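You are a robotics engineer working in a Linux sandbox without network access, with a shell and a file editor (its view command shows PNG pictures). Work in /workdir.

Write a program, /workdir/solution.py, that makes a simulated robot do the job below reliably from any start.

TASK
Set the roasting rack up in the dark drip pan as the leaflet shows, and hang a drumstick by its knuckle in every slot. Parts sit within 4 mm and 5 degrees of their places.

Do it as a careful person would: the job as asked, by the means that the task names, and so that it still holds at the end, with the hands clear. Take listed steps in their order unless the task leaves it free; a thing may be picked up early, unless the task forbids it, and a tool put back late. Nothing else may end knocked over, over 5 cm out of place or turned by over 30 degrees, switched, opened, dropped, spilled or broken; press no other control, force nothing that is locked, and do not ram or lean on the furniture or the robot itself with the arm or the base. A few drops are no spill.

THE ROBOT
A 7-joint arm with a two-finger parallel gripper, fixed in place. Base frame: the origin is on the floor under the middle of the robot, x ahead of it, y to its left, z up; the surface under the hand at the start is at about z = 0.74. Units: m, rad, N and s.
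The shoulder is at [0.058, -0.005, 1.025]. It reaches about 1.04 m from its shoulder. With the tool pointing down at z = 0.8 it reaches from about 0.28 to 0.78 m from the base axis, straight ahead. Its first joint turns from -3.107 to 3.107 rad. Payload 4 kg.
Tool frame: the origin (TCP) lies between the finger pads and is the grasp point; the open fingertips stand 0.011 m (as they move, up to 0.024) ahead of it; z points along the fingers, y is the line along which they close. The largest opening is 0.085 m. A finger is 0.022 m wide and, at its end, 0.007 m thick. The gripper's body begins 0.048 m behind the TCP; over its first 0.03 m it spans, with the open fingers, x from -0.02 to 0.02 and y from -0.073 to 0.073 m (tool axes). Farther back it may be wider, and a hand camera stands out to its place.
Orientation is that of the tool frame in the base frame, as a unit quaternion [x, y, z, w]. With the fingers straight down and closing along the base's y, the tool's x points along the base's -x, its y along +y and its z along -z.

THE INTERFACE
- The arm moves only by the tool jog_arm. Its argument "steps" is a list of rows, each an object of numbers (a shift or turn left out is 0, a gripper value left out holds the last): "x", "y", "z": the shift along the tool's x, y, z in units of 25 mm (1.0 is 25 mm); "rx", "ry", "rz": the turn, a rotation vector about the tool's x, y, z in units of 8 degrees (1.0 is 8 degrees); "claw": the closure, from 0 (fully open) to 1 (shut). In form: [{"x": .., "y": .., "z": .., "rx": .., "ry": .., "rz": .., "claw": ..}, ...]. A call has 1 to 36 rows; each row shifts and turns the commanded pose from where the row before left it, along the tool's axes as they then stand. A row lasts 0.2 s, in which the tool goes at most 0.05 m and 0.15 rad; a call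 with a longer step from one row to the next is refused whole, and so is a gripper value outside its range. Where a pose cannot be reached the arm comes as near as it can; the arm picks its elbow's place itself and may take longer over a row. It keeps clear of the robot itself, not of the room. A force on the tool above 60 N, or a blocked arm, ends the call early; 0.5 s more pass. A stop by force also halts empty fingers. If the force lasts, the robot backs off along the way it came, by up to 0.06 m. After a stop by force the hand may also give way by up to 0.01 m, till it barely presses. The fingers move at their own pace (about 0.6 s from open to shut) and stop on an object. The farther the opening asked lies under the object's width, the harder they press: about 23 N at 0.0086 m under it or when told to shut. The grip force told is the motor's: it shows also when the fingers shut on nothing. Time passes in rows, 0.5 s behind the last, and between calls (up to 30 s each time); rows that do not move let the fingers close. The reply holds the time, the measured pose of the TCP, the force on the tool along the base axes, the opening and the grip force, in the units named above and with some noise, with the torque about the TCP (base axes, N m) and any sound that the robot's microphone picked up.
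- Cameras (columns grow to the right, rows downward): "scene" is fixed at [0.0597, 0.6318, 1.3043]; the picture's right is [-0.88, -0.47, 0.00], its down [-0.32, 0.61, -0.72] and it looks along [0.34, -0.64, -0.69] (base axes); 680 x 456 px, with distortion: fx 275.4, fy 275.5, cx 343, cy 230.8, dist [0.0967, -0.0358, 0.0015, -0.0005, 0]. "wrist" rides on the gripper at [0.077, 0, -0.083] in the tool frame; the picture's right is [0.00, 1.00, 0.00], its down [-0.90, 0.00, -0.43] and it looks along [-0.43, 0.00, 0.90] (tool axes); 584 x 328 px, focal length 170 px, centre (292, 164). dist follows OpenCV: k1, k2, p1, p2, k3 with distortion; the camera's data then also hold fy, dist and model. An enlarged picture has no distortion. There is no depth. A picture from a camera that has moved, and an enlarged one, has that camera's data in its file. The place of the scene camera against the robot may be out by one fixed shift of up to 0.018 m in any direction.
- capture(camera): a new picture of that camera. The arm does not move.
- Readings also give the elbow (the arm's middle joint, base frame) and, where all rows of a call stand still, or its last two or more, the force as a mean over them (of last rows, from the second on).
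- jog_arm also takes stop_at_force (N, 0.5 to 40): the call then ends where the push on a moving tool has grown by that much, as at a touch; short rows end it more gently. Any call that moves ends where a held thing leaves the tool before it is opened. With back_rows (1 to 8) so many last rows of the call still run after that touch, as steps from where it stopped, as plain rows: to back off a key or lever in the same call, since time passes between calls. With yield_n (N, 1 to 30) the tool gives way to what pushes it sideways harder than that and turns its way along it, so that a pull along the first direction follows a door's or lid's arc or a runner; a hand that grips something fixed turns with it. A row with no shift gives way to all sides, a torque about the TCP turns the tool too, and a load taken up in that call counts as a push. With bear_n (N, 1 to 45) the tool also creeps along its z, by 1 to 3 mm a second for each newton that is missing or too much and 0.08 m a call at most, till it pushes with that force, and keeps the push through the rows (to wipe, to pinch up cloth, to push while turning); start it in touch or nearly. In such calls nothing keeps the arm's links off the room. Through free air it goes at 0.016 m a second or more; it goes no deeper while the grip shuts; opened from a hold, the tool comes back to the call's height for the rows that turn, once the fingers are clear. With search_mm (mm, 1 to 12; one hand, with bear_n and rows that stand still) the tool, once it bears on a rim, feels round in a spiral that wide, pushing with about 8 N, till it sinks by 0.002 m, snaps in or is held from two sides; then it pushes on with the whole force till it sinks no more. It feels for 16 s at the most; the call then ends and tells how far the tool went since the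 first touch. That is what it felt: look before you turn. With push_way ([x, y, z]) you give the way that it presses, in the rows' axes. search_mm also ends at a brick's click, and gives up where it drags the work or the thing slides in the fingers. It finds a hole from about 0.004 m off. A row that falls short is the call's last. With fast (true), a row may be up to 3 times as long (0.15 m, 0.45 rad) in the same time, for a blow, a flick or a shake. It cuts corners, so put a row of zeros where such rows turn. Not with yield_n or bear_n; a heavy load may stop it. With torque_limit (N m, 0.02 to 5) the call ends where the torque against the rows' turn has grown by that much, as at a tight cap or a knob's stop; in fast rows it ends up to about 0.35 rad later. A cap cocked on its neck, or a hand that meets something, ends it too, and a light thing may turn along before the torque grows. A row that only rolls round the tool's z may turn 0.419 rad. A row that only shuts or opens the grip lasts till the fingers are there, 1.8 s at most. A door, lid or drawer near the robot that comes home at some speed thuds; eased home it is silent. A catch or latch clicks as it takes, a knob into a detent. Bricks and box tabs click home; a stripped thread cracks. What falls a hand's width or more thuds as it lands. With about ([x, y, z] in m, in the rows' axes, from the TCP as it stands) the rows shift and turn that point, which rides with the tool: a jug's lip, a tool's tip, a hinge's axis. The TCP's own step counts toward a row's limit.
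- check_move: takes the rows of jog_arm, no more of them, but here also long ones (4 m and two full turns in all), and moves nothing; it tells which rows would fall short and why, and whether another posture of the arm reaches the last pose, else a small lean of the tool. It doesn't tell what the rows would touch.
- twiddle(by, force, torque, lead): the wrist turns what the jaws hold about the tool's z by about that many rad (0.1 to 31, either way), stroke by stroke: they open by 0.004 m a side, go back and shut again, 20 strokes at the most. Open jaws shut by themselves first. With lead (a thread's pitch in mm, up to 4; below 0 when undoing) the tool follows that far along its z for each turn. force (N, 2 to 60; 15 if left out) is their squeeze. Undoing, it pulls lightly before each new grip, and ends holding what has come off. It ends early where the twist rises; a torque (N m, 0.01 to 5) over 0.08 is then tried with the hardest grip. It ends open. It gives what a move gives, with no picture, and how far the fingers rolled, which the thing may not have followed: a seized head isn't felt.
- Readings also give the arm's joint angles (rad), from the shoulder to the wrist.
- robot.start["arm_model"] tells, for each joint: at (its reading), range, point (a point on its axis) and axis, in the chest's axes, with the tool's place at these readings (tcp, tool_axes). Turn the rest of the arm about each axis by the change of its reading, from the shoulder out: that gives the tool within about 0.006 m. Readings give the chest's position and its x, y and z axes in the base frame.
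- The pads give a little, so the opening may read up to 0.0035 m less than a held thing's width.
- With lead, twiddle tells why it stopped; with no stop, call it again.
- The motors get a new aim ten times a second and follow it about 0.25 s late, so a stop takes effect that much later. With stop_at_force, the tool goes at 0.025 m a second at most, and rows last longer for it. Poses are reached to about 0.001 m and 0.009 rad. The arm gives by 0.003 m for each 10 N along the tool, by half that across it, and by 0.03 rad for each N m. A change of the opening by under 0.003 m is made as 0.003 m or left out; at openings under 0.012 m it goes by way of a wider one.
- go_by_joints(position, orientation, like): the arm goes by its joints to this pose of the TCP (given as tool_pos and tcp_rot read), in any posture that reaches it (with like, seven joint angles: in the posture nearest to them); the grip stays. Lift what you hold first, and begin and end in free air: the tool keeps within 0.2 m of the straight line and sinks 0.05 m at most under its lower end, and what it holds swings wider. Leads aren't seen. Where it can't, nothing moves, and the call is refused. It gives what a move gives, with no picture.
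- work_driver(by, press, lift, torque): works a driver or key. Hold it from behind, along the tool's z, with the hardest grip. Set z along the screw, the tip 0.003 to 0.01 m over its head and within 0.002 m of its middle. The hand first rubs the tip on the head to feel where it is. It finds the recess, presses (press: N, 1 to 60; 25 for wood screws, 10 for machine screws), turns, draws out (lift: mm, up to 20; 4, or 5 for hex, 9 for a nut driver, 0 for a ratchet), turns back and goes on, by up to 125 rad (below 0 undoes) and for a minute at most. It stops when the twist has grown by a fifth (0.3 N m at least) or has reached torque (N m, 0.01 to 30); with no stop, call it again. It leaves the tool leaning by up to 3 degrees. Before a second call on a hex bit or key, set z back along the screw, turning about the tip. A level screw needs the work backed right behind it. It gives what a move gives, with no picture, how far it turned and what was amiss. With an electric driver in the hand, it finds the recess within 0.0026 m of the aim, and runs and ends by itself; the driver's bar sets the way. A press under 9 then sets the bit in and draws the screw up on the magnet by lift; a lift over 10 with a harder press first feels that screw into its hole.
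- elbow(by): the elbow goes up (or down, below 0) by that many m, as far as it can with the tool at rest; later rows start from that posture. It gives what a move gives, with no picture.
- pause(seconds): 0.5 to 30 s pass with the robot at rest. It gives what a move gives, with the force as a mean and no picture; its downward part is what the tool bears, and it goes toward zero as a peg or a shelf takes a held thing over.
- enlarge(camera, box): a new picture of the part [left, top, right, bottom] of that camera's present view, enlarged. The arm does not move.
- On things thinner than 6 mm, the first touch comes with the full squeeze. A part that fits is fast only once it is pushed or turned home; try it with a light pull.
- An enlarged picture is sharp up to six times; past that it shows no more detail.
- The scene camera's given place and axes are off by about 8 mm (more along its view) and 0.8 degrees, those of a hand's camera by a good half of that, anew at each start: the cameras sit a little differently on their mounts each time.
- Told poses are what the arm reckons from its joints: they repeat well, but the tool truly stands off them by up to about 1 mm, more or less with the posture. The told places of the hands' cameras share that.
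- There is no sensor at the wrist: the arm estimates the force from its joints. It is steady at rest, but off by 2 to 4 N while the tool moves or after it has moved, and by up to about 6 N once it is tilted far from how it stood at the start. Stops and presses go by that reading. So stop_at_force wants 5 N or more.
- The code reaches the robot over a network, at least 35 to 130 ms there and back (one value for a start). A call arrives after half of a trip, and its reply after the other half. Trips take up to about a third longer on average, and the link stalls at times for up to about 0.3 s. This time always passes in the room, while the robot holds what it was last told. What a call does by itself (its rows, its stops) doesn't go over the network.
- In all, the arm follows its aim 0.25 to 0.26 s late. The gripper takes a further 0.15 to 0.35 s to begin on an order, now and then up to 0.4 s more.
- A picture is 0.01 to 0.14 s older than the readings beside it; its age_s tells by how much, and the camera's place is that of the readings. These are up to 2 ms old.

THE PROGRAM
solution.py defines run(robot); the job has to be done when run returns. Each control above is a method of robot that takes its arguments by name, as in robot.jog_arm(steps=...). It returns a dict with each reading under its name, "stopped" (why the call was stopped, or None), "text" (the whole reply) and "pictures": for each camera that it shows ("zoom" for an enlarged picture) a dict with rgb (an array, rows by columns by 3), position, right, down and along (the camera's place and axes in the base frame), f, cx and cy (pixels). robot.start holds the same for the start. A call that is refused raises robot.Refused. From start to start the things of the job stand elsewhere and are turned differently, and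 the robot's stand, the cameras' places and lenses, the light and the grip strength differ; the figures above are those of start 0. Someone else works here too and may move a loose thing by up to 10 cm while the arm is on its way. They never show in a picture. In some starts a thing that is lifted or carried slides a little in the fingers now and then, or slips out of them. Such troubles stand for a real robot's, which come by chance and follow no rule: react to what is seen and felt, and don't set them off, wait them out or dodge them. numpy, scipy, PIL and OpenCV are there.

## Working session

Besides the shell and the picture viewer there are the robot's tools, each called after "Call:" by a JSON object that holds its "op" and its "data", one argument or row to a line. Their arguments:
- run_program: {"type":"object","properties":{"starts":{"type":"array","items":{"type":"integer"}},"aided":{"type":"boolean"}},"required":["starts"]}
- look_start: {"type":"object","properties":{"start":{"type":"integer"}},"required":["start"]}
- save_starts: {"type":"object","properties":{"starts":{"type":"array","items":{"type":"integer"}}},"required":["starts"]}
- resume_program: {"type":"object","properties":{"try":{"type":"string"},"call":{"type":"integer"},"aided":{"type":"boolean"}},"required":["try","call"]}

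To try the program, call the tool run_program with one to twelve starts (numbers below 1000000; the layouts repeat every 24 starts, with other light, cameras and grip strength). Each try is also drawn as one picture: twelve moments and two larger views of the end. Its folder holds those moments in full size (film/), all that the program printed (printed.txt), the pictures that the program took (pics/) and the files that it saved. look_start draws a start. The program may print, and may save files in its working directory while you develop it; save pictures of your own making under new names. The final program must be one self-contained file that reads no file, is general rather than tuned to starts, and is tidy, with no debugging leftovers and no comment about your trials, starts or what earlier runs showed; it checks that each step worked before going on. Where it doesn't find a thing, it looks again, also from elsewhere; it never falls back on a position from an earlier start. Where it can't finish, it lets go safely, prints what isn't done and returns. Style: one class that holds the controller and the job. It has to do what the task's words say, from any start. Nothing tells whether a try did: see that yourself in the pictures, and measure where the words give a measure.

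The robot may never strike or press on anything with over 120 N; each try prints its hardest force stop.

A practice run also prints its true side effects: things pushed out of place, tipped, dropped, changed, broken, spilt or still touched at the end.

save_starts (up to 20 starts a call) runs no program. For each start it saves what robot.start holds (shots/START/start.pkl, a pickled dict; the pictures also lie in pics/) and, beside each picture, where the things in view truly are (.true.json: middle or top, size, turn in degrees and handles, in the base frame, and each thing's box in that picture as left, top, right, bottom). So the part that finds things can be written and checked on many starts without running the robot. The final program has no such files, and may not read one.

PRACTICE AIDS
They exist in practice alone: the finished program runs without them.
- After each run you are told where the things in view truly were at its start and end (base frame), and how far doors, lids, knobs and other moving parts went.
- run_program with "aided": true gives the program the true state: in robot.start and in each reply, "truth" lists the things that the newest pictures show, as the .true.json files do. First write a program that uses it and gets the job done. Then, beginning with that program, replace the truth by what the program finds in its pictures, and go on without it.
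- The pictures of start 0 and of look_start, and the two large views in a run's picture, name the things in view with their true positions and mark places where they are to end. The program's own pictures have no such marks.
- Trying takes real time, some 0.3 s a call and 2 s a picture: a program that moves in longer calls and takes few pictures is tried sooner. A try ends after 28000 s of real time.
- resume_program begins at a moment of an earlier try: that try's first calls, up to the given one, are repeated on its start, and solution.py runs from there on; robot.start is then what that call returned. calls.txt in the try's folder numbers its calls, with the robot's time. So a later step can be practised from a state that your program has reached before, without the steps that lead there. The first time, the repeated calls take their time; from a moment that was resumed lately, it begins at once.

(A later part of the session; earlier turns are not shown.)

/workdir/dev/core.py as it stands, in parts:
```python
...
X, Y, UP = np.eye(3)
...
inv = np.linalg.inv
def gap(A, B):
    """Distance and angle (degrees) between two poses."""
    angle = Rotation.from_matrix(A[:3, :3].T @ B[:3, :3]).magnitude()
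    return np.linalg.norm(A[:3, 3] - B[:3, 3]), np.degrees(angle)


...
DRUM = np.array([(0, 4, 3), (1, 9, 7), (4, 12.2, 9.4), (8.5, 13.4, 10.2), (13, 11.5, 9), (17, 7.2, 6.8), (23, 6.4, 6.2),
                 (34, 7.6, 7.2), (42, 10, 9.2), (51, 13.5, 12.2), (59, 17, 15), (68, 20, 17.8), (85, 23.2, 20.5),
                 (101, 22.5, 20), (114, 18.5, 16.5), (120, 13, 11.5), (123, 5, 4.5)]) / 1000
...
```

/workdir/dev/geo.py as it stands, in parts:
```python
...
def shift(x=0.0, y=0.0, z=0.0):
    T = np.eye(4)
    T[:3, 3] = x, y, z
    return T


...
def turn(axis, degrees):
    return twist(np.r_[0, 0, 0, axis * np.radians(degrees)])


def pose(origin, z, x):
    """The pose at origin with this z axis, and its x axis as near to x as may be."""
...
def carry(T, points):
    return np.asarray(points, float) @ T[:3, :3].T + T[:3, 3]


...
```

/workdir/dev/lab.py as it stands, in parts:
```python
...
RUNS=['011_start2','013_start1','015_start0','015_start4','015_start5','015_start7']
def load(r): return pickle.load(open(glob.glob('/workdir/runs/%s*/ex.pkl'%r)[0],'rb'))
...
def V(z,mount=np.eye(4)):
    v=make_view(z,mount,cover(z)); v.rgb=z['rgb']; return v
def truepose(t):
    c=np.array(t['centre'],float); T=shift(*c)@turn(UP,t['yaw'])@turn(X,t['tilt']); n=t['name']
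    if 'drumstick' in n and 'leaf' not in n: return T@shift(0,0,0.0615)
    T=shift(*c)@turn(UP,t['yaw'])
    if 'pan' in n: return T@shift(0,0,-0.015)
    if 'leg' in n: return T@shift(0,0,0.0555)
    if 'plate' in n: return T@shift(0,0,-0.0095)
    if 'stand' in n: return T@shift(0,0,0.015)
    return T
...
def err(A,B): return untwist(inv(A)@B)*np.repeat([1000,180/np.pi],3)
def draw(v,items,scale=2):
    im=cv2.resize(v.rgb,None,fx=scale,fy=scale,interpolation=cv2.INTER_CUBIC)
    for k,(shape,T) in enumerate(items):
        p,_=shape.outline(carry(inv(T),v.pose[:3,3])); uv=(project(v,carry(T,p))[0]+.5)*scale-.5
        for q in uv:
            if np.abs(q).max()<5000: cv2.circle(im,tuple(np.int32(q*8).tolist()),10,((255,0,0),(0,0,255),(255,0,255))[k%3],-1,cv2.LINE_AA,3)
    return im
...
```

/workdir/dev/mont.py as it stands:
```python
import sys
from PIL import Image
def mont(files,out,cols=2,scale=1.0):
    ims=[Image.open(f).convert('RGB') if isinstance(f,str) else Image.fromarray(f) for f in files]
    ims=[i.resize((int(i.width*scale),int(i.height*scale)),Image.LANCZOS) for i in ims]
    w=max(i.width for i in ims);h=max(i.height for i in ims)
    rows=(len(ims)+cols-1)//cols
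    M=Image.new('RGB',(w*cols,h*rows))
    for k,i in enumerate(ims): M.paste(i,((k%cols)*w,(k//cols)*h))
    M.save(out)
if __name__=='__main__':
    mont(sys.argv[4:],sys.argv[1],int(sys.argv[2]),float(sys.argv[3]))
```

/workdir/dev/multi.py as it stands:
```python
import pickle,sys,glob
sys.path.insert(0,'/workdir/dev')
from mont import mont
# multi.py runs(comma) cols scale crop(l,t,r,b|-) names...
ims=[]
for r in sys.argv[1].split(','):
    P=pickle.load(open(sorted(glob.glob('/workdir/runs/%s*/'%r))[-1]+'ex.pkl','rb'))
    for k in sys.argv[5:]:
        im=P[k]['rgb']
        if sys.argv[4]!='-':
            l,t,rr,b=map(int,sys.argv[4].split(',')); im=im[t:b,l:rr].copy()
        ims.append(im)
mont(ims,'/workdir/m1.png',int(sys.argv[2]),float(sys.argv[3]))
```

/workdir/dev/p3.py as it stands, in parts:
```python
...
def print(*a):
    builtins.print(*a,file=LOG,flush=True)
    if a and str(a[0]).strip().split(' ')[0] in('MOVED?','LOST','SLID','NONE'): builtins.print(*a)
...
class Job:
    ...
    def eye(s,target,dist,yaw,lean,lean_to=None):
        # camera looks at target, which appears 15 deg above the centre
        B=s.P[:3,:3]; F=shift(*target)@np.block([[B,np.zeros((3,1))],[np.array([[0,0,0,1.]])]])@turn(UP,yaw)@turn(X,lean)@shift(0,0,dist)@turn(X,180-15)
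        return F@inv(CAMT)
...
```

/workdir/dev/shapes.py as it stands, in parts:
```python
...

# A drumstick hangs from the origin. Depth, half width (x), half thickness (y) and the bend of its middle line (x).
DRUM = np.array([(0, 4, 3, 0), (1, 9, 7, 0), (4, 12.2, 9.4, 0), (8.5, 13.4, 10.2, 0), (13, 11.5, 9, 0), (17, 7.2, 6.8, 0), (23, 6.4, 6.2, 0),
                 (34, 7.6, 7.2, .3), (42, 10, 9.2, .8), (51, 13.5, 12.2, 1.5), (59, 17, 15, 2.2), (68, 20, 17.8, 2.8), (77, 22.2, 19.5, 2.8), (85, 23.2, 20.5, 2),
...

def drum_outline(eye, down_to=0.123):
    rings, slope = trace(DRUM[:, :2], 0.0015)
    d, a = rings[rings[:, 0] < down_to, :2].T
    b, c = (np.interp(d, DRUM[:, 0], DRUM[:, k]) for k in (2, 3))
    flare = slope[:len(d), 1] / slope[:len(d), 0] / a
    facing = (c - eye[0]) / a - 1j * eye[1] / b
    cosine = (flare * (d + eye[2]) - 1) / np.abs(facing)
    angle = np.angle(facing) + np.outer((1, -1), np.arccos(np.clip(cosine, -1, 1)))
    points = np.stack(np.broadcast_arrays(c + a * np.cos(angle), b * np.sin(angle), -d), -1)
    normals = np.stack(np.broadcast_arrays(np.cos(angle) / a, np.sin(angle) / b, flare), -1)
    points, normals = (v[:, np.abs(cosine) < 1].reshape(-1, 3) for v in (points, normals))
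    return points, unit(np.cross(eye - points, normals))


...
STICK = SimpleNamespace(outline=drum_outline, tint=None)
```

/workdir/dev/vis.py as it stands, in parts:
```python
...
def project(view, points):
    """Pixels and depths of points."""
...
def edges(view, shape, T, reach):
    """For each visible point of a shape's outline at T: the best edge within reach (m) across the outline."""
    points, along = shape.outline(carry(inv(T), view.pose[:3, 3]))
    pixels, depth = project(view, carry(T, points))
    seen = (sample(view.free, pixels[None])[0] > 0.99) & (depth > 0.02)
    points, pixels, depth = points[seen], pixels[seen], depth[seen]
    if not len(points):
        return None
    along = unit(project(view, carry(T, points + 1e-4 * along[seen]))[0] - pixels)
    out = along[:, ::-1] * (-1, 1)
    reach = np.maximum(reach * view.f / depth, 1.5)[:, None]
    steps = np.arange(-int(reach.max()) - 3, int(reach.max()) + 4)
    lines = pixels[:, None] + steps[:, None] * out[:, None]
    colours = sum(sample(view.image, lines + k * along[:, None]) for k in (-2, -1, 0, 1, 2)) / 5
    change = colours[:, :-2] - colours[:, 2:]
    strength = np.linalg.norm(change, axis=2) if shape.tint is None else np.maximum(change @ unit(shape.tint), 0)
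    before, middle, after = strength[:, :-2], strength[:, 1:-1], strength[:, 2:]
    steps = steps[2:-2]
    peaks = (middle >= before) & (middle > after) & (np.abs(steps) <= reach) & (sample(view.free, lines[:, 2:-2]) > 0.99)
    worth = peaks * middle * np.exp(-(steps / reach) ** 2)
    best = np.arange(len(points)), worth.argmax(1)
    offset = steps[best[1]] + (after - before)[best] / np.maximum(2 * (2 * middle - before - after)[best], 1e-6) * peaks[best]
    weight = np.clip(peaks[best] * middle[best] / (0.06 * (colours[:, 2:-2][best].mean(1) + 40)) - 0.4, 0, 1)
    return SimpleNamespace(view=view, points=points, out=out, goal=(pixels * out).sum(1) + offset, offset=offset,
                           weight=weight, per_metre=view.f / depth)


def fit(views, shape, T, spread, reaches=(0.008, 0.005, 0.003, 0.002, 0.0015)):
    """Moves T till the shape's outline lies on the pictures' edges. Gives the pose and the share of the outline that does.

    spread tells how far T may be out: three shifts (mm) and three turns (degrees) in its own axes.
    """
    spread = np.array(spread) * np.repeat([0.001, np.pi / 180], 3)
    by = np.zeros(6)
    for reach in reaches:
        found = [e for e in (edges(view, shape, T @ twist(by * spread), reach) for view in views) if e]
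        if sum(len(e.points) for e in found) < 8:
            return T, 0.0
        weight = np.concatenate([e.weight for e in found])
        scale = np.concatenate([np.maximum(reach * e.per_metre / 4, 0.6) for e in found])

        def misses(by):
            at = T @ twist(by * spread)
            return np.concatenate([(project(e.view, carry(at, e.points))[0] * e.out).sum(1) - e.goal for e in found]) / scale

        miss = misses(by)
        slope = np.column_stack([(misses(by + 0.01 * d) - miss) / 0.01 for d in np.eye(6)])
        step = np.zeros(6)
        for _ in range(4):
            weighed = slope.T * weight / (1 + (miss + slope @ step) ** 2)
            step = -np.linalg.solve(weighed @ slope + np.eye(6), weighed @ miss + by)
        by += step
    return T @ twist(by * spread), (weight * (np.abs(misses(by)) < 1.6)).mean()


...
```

View /workdir/m1.png

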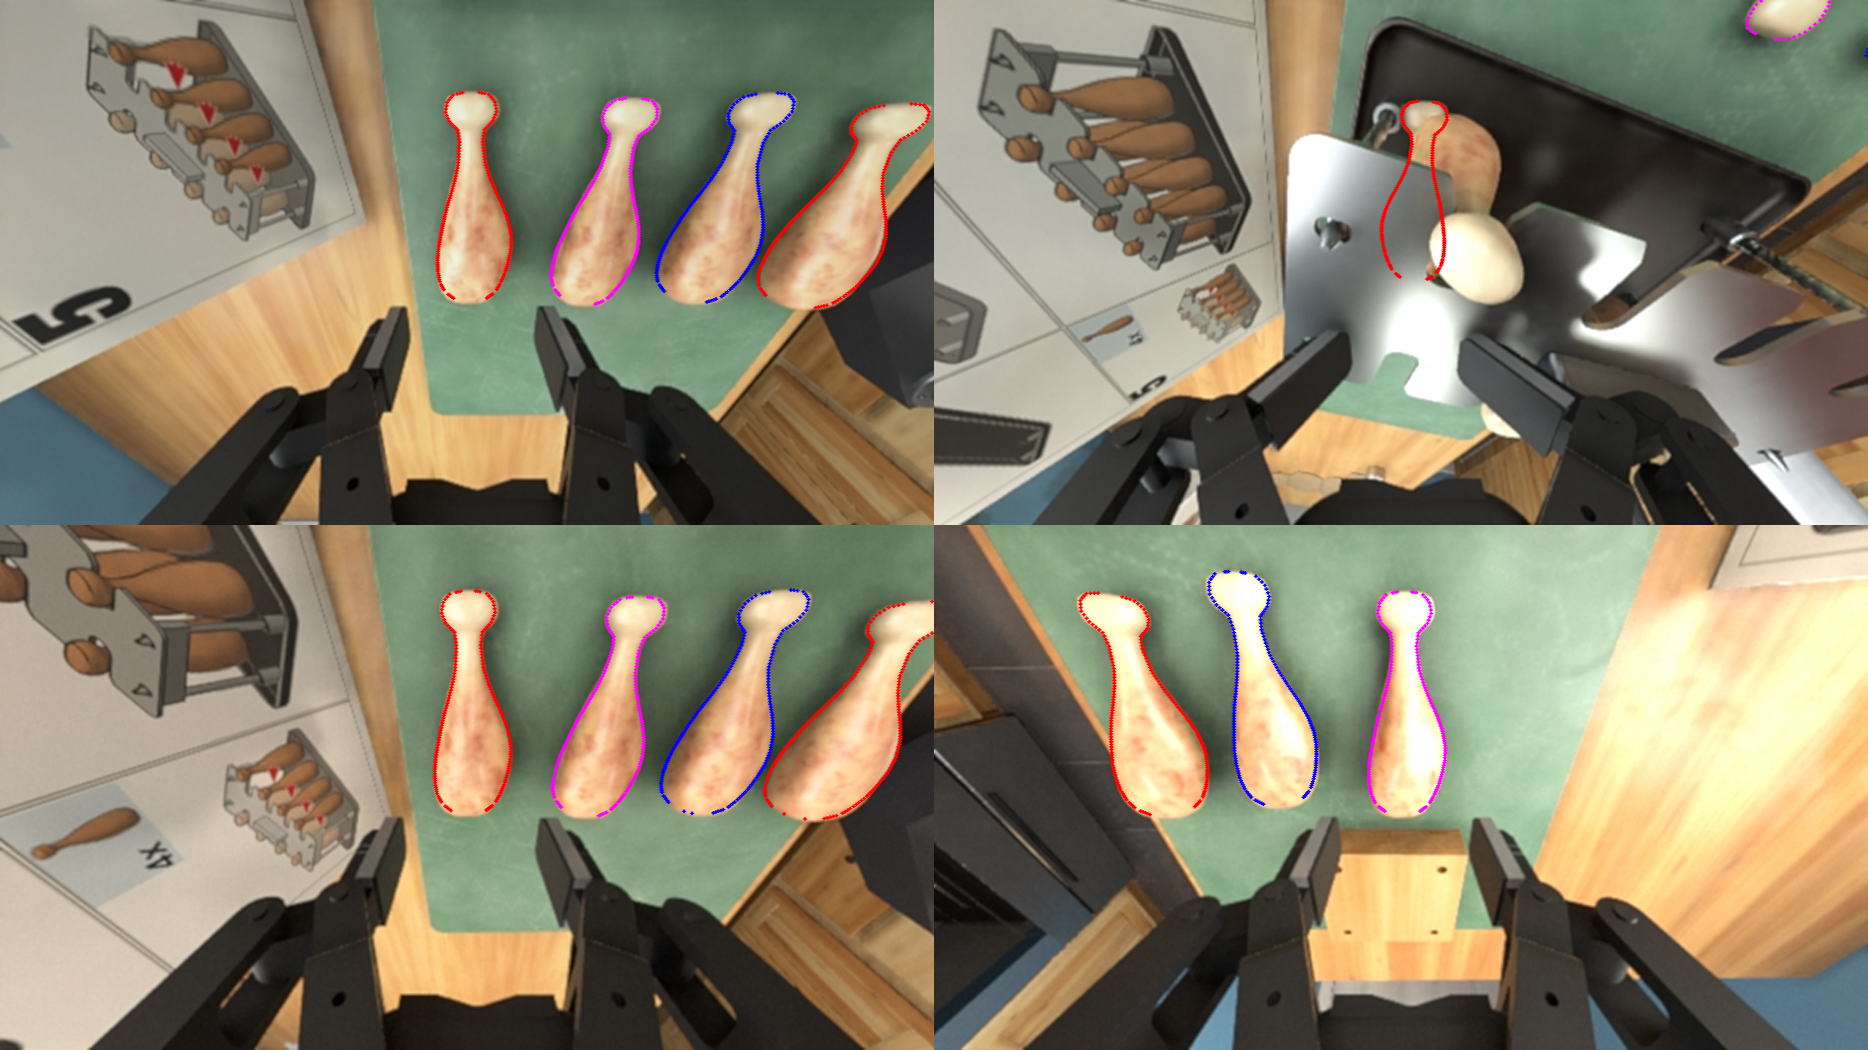

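```bash
cd /workdir/dev; python - <<'E'
import re
s=open('shapes.py').read()
i=s.index('DRUM = np.array'); j=s.index('def drum_outline')
s=s[:i]+'''DRUM = np.array([(0, 1, 4, 8.5, 13, 17, 23, 34, 42, 51, 59, 68, 77, 85, 93, 101, 108, 114, 120, 123),
                 (4, 9.6, 13, 14, 11.8, 7.3, 6.2, 7.9, 10.5, 14, 16.9, 19.6, 22, 23.3, 23.3, 22.6, 21.2, 19, 14.5, 5),
                 (3, 7.3, 9.4, 10, 9.2, 6.4, 5.8, 7, 9.2, 12.1, 15.2, 17.9, 19.5, 20.1, 20.1, 19.8, 19, 17.2, 12.5, 4.5),
                 (0, 0, 0, 0, 0, 0, 0, 0, -0.3, -0.9, -1.7, -2.4, -2.4, -1.9, -1.2, -0.4, 0.6, 1.1, 1.1, 1.1)]).T / 1000


'''+s[j:]
open('shapes.py','w').write(s)
E
cat > /tmp/t4.py <<'E'
exec(open('/workdir/dev/lab.py').read())
M=pickle.load(open('/workdir/dev/mounts.pkl','rb')); ims=[]
G=shift(0,0,-.081)@pose((0,0.011,0),-Y,UP)
HELD=SimpleNamespace(outline=lambda eye:drum_outline(eye,.095),tint=None)
for r in RUNS[2:]:
    D=load(r); m,P=M[r]; print(r)
    for k in D:
        if k[:3] not in('dup','dst','dab') or 'z' in k or k[-1] not in '025': continue
        z=D[k]; v=V(z,m); base=z['T']@inv(G)@shift(0,0,-.081); res=[]
        for a in range(-60,61,10):
            A=base@turn(X,a)@shift(0,0,.081)
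            F,s=fit([v],HELD,A,(1.5,3,3,6,2,3),(.008,.006,.004,.003,.002,.0015)); res.append((s,a,F))
        res.sort(key=lambda o:-o[0]); s,a,F=res[0]
        ts=[t for t in z['truth'] if t['name']=='chicken drumstick']; t=min(ts,key=lambda t:np.linalg.norm(t['centre']-z['T'][:3,3]))
        c=carry(inv(F),t['centre'])*1000; tilt=np.degrees(np.arccos(F[2,2]))
        print('  ',k,'%.2f'%s,[round(float(o[0]),2) for o in res[1:5]],'grip',err(base,F@shift(0,0,-.081)),'knuckle',1000*carry(inv(base),F[:3,3]),'ctr',c,'tilt %.0f/%d'%(tilt,t['tilt']))
        if k in('dup0','dab0','dup2','dab2') and r in RUNS[2:4]: ims.append(draw(v,[(HELD,F)],1)[:,100:484].copy())
mont(ims,'/workdir/m1.png',4,1.25)
E
python /tmp/t4.py
```

```text
015_start0
   dup0 1.00 [1.0, 0.85, 0.8, 0.67] grip [  0.48 -14.58  -4.56  45.36  -1.95   1.52] knuckle [ -1.19 -72.24  52.32] ctr [ -0.17   0.68 -60.46] tilt 141/144
   dst0 0.96 [0.85, 0.84, 0.84, 0.66] grip [  0.29 -11.76  -3.2   45.21  -0.89  -1.58] knuckle [ -1.68 -69.22  53.85] ctr [ -0.03  -1.92 -59.59] tilt 60/63
   dab0 0.90 [0.82, 0.73, 0.71, 0.69] grip [ 0.08 -9.53 -2.95 45.54 -0.99  0.4 ] knuckle [ -0.96 -67.34  53.77] ctr [ -0.69  -3.67 -58.46] tilt 60/63
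   dup2 0.82 [0.8, 0.76, 0.73, 0.7] grip [ 0.77  2.15  0.41  3.69 -0.03  1.69] knuckle [ 0.8  -3.06 81.24] ctr [ -0.49  -2.2  -61.64] tilt 100/96
   dst2 0.99 [0.99, 0.97, 0.84, 0.75] grip [ 0.2   1.21  0.76  1.19  0.06 -0.06] knuckle [ 0.29 -0.47 81.74] ctr [ -0.18  -1.51 -62.46] tilt 16/15
   dab2 0.97 [0.97, 0.93, 0.74, 0.71] grip [ 0.46  2.39  0.95  1.48  0.12 -0.49] knuckle [ 0.62  0.3  81.92] ctr [ -0.46  -2.15 -62.64] tilt 16/15
015_start4
   dup0 0.69 [0.69, 0.68, 0.68, 0.66] grip [  0.84 -18.23  -3.11   4.96   0.69  -0.07] knuckle [  1.8  -25.23  77.58] ctr [ -0.96  20.25 -59.85] tilt 101/96
   dst0 0.87 [0.85, 0.72, 0.7, 0.69] grip [-0.16  0.88  0.31  0.69  0.86 -0.18] knuckle [ 1.05 -0.1  81.29] ctr [  0.09  -0.55 -62.34] tilt 16/15
   dab0 0.83 [0.8, 0.8, 0.79, 0.67] grip [-0.07  2.96  0.35  2.27  0.1   1.6 ] knuckle [ 0.12 -0.24 81.28] ctr [  0.17  -3.11 -61.94] tilt 17/15
   dup2 0.95 [0.91, 0.87, 0.85, 0.79] grip [  0.6  -17.44  -5.48  11.6   -0.42   0.82] knuckle [  0.12 -33.74  73.87] ctr [ -0.1   10.83 -59.6 ] tilt 108/120
   dst2 0.90 [0.89, 0.83, 0.79, 0.74] grip [  0.57 -13.33  -3.7   15.84  -0.13  -0.3 ] knuckle [  0.33 -35.44  74.22] ctr [ -0.11   7.17 -62.12] tilt 31/39
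   dab2 0.96 [0.95, 0.9, 0.76, 0.76] grip [  0.03 -25.19  -3.05  -1.38  -0.34   0.19] knuckle [ -0.46 -23.23  77.92] ctr [ -0.61  15.37 -59.05] tilt 13/34
   dup5 0.76 [0.72, 0.69, 0.6, 0.58] grip [-1.17  0.02  0.48  0.84  0.32 -0.73] knuckle [-0.72 -1.16 81.47] ctr [  0.81  -0.12 -62.82] tilt 97/96
   dst5 0.85 [0.83, 0.73, 0.73, 0.68] grip [-0.74 -3.1   0.31 -1.14  0.15 -0.2 ] knuckle [-0.53 -1.49 81.29] ctr [  0.56   2.53 -62.62] tilt 14/15
   dab5 0.87 [0.84, 0.73, 0.71, 0.71] grip [ 0.23  1.26 -0.17  1.65 -0.26  0.68] knuckle [-0.13 -1.07 80.8 ] ctr [  0.17  -1.38 -61.98] tilt 17/16
015_start5Traceback (most recent call last):
  File "/tmp/t4.py", line 12, in <module>
    F,s=fit([v],HELD,A,(1.5,3,3,6,2,3),(.008,.006,.004,.003,.002,.0015)); res.append((s,a,F))
        ~~~^^^^^^^^^^^^^^^^^^^^^^^^^^^^^^^^^^^^^^^^^^^^^^^^^^^^^^^^^^^^^
  File "<string>", line 71, in fit
  File "<string>", line 71, in <genexpr>
  File "<string>", line 40, in edges
  File "<string>", line 18, in sample
cv2.error: OpenCV(4.12.0) /io/opencv/modules/imgproc/src/imgwarp.cpp:1703: error: (-215:Assertion failed) !_map1.empty() in function 'remap'
```

View /workdir/m1.png

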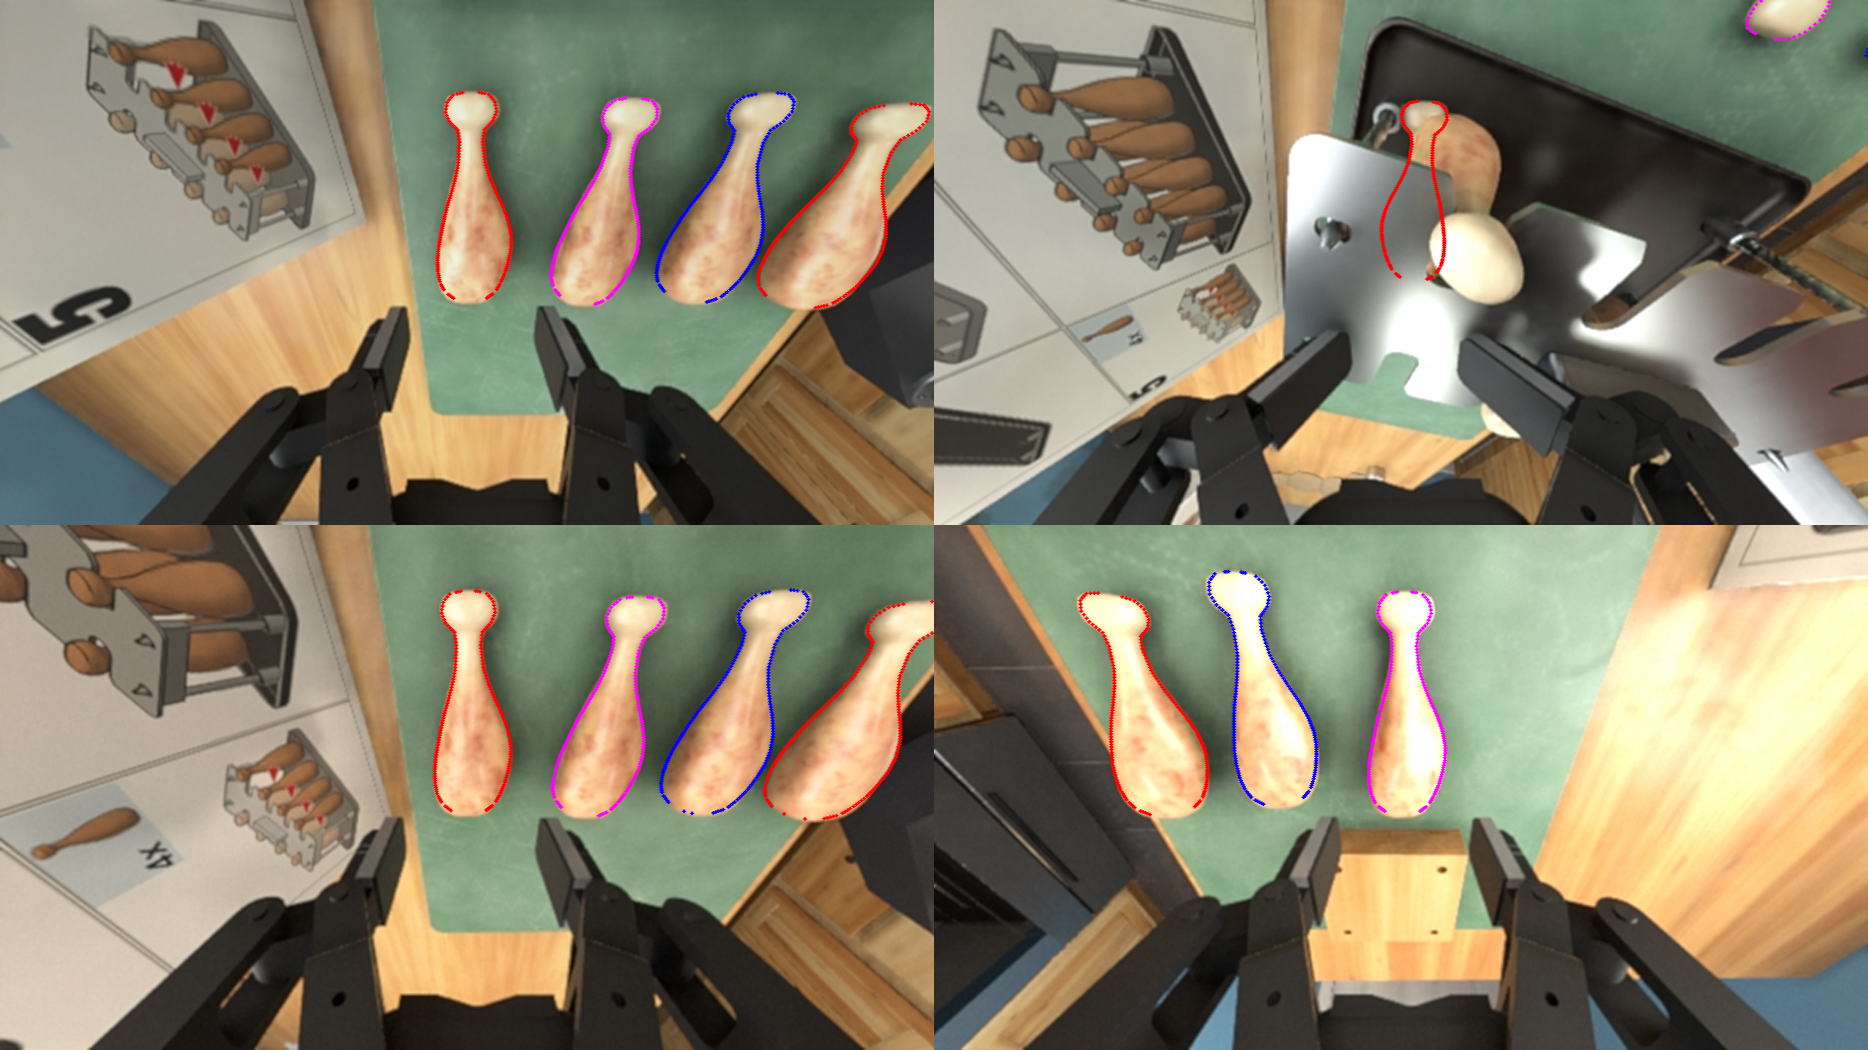

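```bash
cd /workdir/dev; python - <<'E'
s=open('shapes.py').read()
s=s.replace("# A drumstick hangs from the origin. Depth, half width (x), half thickness (y) and the bend of its middle line (x).",
"# A drumstick's origin is in its belly, with z toward the knuckle, whose top lies BONE away.\n# Rows: distance from that top, half width (x), half thickness (y), bend of the middle line (x).\nBONE = 0.081")
s=s.replace("def drum_outline(eye, down_to=0.123):","def drum_outline(eye):").replace("d, a = rings[rings[:, 0] < down_to, :2].T","d, a = rings[:, :2].T").replace("slope[:len(d), 1] / slope[:len(d), 0]","slope[:, 1] / slope[:, 0]")
s=s.replace("(flare * (d + eye[2]) - 1)","(flare * (d + eye[2] - BONE) - 1)").replace("b * np.sin(angle), -d)","b * np.sin(angle), BONE - d)")
open('shapes.py','w').write(s)
s=open('vis.py').read()
s=s.replace('''    pixels, depth = project(view, carry(T, points))
    seen =''','''    if not len(points):
        return None
    pixels, depth = project(view, carry(T, points))
    seen =''')
s=s.replace("weighed = slope.T * weight / (1 + (miss + slope @ step) ** 2)","weighed = slope.T * weight / (1 + (miss + slope @ step) ** 2) * min(1, 25 / len(miss))")
open('vis.py','w').write(s)
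s=open('lab.py').read()
s=s.replace("return T@shift(0,0,0.0615)","return T@shift(0,0,0.0615-BONE)")
open('lab.py','w').write(s)
E
cat > /tmp/t4.py <<'E'
exec(open('/workdir/dev/lab.py').read())
M=pickle.load(open('/workdir/dev/mounts.pkl','rb')); ims=[]
G=pose((0,0.011,0),-Y,UP)
for r in RUNS[2:]:
    D=load(r); m,P=M[r]; print(r); E=[]
    for k in D:
        if k[:3] not in('dup','dst','dab') or 'z' in k: continue
        z=D[k]; v=V(z,m); base=z['T']@inv(G); res=[]
        for a in range(-60,61,8):
            F,s=fit([v],STICK,base@turn(X,a),(1,2,2,6,1.5,2),(.008,.006,.004,.003,.002,.0015)); e=edges(v,STICK,F,.0015)
            res.append((s*len(e.points) if e else 0,s,a,F))
        res.sort(key=lambda o:-o[0]); n,s,a,F=res[0]
        ts=[t for t in z['truth'] if t['name']=='chicken drumstick']; t=min(ts,key=lambda t:np.linalg.norm(t['centre']-z['T'][:3,3]))
        c=carry(inv(F),t['centre'])*1000-(0,0,19.5); tilt=np.degrees(np.arccos(F[2,2])); g=err(base,F)
        other=max([o[0] for o in res if gap(o[3],F)[1]>6])
        E.append(np.r_[c,tilt-t['tilt'],s,other/n])
        if abs(g[3])>4 or np.abs(E[-1][:4]).max()>3.5 or s<.7: print('  ',k,'%.2f %d %d'%(s,n,other),'grip',g,'ctr',c,'tilt %.0f/%d'%(tilt,t['tilt']))
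        if k in('dup0','dab0','dup2','dab2') and r in RUNS[2:4]: ims.append(draw(v,[(STICK,F)],1)[:,100:484].copy())
    print(' mean',np.mean(E,0),'sd',np.std(E,0))
mont(ims,'/workdir/m1.png',4,1.1)
E
python /tmp/t4.py
```

```text
015_start0
   dup0 0.60 75 71 grip [ 0.3  -0.4  -0.63 48.03 -0.48 -0.05] ctr [ -0.24 -10.78   8.91] tilt 144/144
   dst0 0.68 83 81 grip [ 0.02 -0.07  1.41 53.24 -0.75 -0.34] ctr [ 0.07 -9.6   8.56] tilt 68/63
   dab0 0.63 80 66 grip [ 0.01 -0.19 -0.11 48.12 -0.49 -0.19] ctr [ -0.63 -11.01   8.23] tilt 63/63
 mean [-0.44 -1.85  1.27  0.29  0.83  0.68] sd [0.42 4.34 3.68 1.66 0.1  0.14]
015_start4
   dup0 0.65 81 74 grip [ 0.46 -1.09 -0.09 -0.78  0.42  0.4 ] ctr [-0.43  0.94  0.33] tilt 95/96
   dup1 0.69 84 69 grip [ 1.18 -0.23 -0.66  0.83 -0.74  0.48] ctr [-0.8   0.33  0.69] tilt 97/96
   dup2 0.79 92 64 grip [ 0.99 -3.35 -2.11 22.89 -0.82  0.38] ctr [-0.51  0.52  1.75] tilt 119/120
   dst2 0.81 94 83 grip [ 0.91 -3.04 -2.57 18.94 -0.66  0.22] ctr [-0.26 -1.91  1.24] tilt 34/39
   dab2 0.73 98 94 grip [-0.51 -5.36  1.04 38.54  1.94  0.66] ctr [-0.82  7.81 -3.39] tilt 53/34
   dup4 0.69 86 58 grip [ 0.55 -1.4   0.52  1.11 -0.59  0.27] ctr [ 0.05 -0.4  -0.73] tilt 97/96
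   dup7 0.78 98 94 grip [-0.01 -1.85 -1.3   5.75 -0.46  0.14] ctr [0.09 4.03 1.08] tilt 102/96
 mean [-0.33  0.38 -0.31  1.03  0.78  0.78] sd [0.39 1.95 0.98 4.24 0.05 0.1 ]
015_start5
   dup0 0.70 88 63 grip [ 0.62 -1.56  0.65  2.75  0.05  0.3 ] ctr [-0.61  2.06 -0.73] tilt 99/96
   dup2 0.76 96 66 grip [ 0.39 -2.59  0.22  6.5   0.42  0.04] ctr [-1.02  4.66  0.09] tilt 103/96
   dup5 0.68 85 64 grip [ 0.28 -1.27  0.79  1.68 -0.39  0.26] ctr [ 0.36  0.97 -1.73] tilt 98/96
 mean [-0.38  1.31 -1.63  1.52  0.79  0.71] sd [0.44 0.83 0.55 1.29 0.05 0.07]
015_start7
   dup0 0.69 84 61 grip [ 1.68 -0.71  1.36  2.07 -0.55  0.65] ctr [-1.65  0.28 -1.99] tilt 98/96
   dup4 0.76 90 67 grip [ 0.02 -0.64 -1.4  -7.27  0.22  0.43] ctr [-0.93  0.03  1.18] tilt 97/96
   dst4 0.78 90 58 grip [ 0.41 -1.35  0.03 -9.28  0.51  0.11] ctr [-0.   -0.83 -0.43] tilt 14/15
   dab4 0.77 90 67 grip [ 0.97 -1.18  0.   -7.99 -0.28  0.52] ctr [-0.22 -1.5  -0.5 ] tilt 15/15
 mean [-1.1   0.1  -0.62 -0.14  0.82  0.71] sd [0.51 1.03 1.24 1.15 0.07 0.08]
```

```bash
cd /workdir; python dev/multi.py 015_start4,015_start5,015_start7 3 1.0 - endz ovend dtop3; grep -h END runs/015_start[457]/log.txt | tr '\n' ';'
```

```text
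END [-43. -83.  82.] 39.0 0;END [-30. -27.  82.] 53.0 0;END [-36.  28.  82.] 51.0 0;END [-39.  83.  82.] 49.0 0;END [  65. -112.   24.] 160.0 90;END [ 41. -28.  82.] -172.0 0;END [40. 28. 82.] -167.0 0;END [40. 84. 82.] -175.0 0;END [-42. -85.  83.] 43.0 0;END [-40. -30.  82.] 56.0 0;END [-36.  26.  82.] 56.0 0;END [-37.  82.  82.] 55.0 0;END [ 61. -46.  22.] 127.0 96;END [ 38. -28.  83.] -156.0 0;END [39. 26. 82.] -156.0 0;END [43. 84. 82.] -161.0 0;END [-44. -84.  82.] 45.0 0;END [-38. -31.  82.] 54.0 0;END [-39.  25.  82.] 56.0 0;END [-41.  81.  82.] 55.0 0;END [ 45. -87.  82.] -146.0 0;END [ 40. -30.  82.] -159.0 0;END [41. 25. 82.] -166.0 0;END [43. 82. 82.] -157.0 0;
```

View /workdir/m1.png

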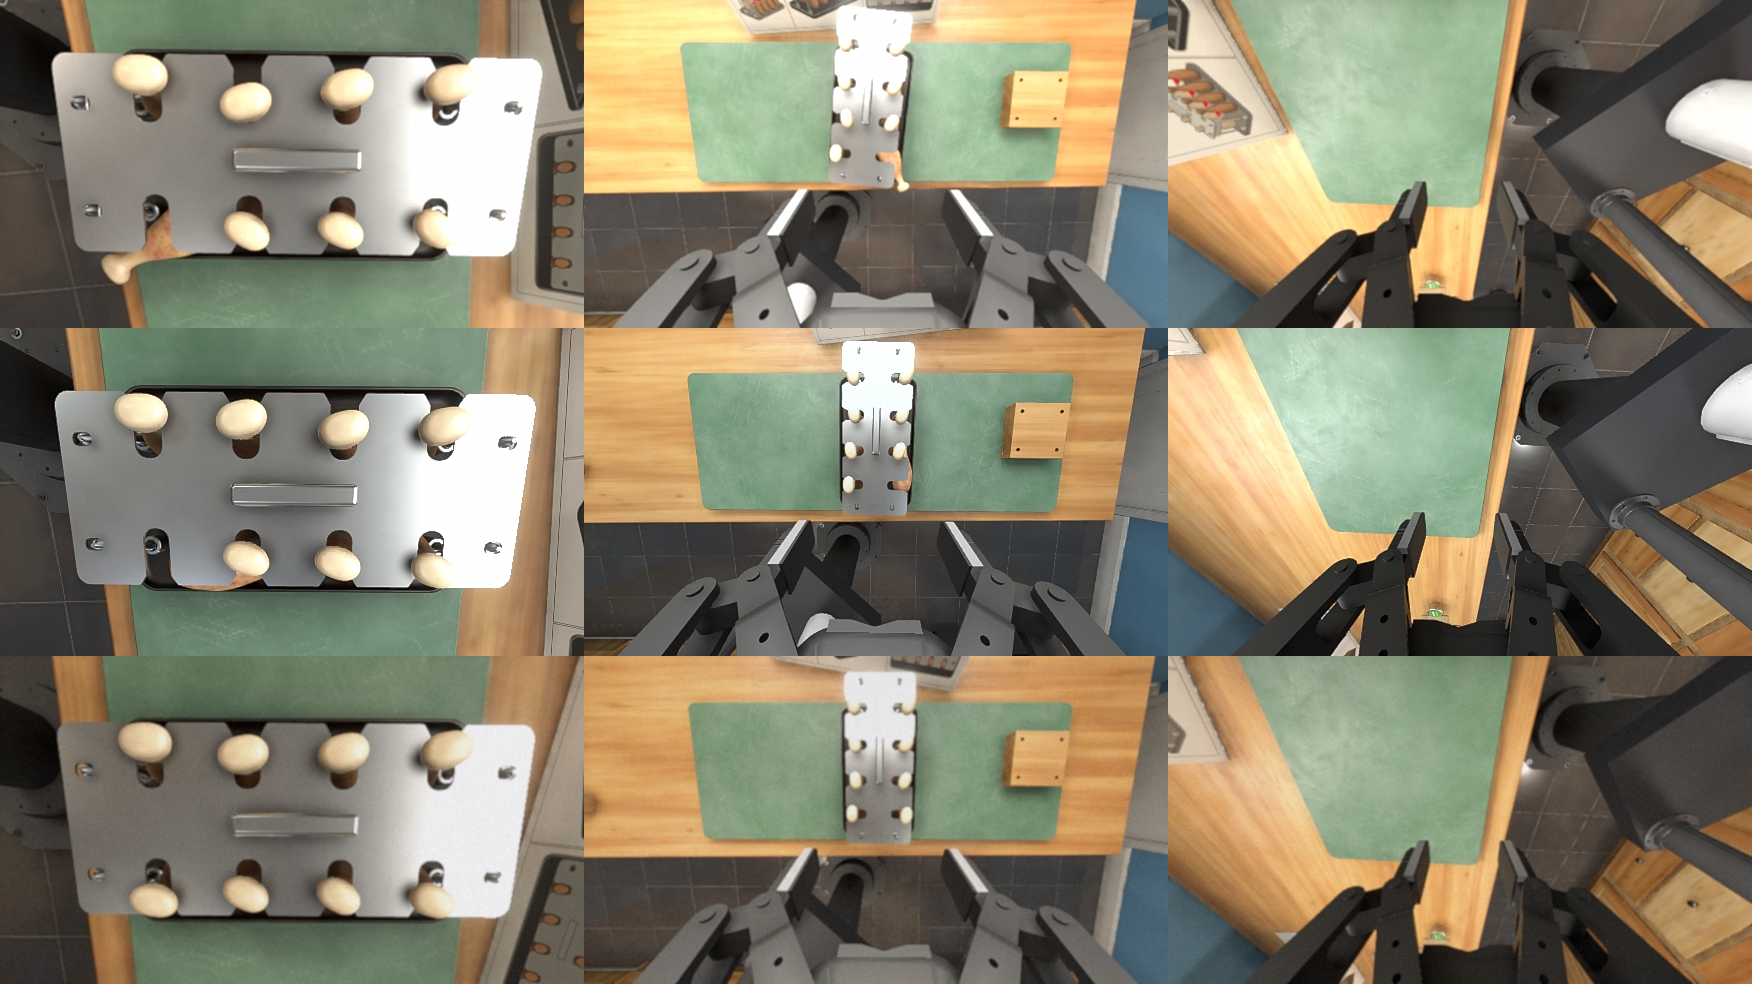

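```bash
cd /workdir/dev
cat > /tmp/t5.py <<'E'
exec(open('/workdir/dev/lab.py').read())
M=pickle.load(open('/workdir/dev/mounts.pkl','rb')); ims=[]
G=shift(0.003,0,-0.011)@turn(Y,-32)@pose((0,0,0),-UP,-X)
for r in RUNS[2:5]:
    D=load(r); m,P=M[r]
    for k in ('fupz0','fhiz0','floz0','floz1'):
        z=D[k]; v=V(z,m); F=z['T']@inv(G)
        im=cv2.resize(v.rgb,None,fx=3,fy=3,interpolation=cv2.INTER_CUBIC)
        for p in [(-.042,0,-.122),(-.042,0,-.112),(-.049,0,-.025),(-.049,0,0),(-.03,0,.011),(-.03,0,0),(.03,0,.011)]:
            q=(project(v,carry(F,[p]))[0][0]+.5)*3; cv2.line(im,(int(q[0])+30,int(q[1])),(int(q[0])+60,int(q[1])),(255,0,0),1)
        c=int(q[0]); ims.append(im[:,c-75:c+75].copy())
mont(ims,'/workdir/m1.png',12,1)
E
python /tmp/t5.py
```

```text
(no output)
```

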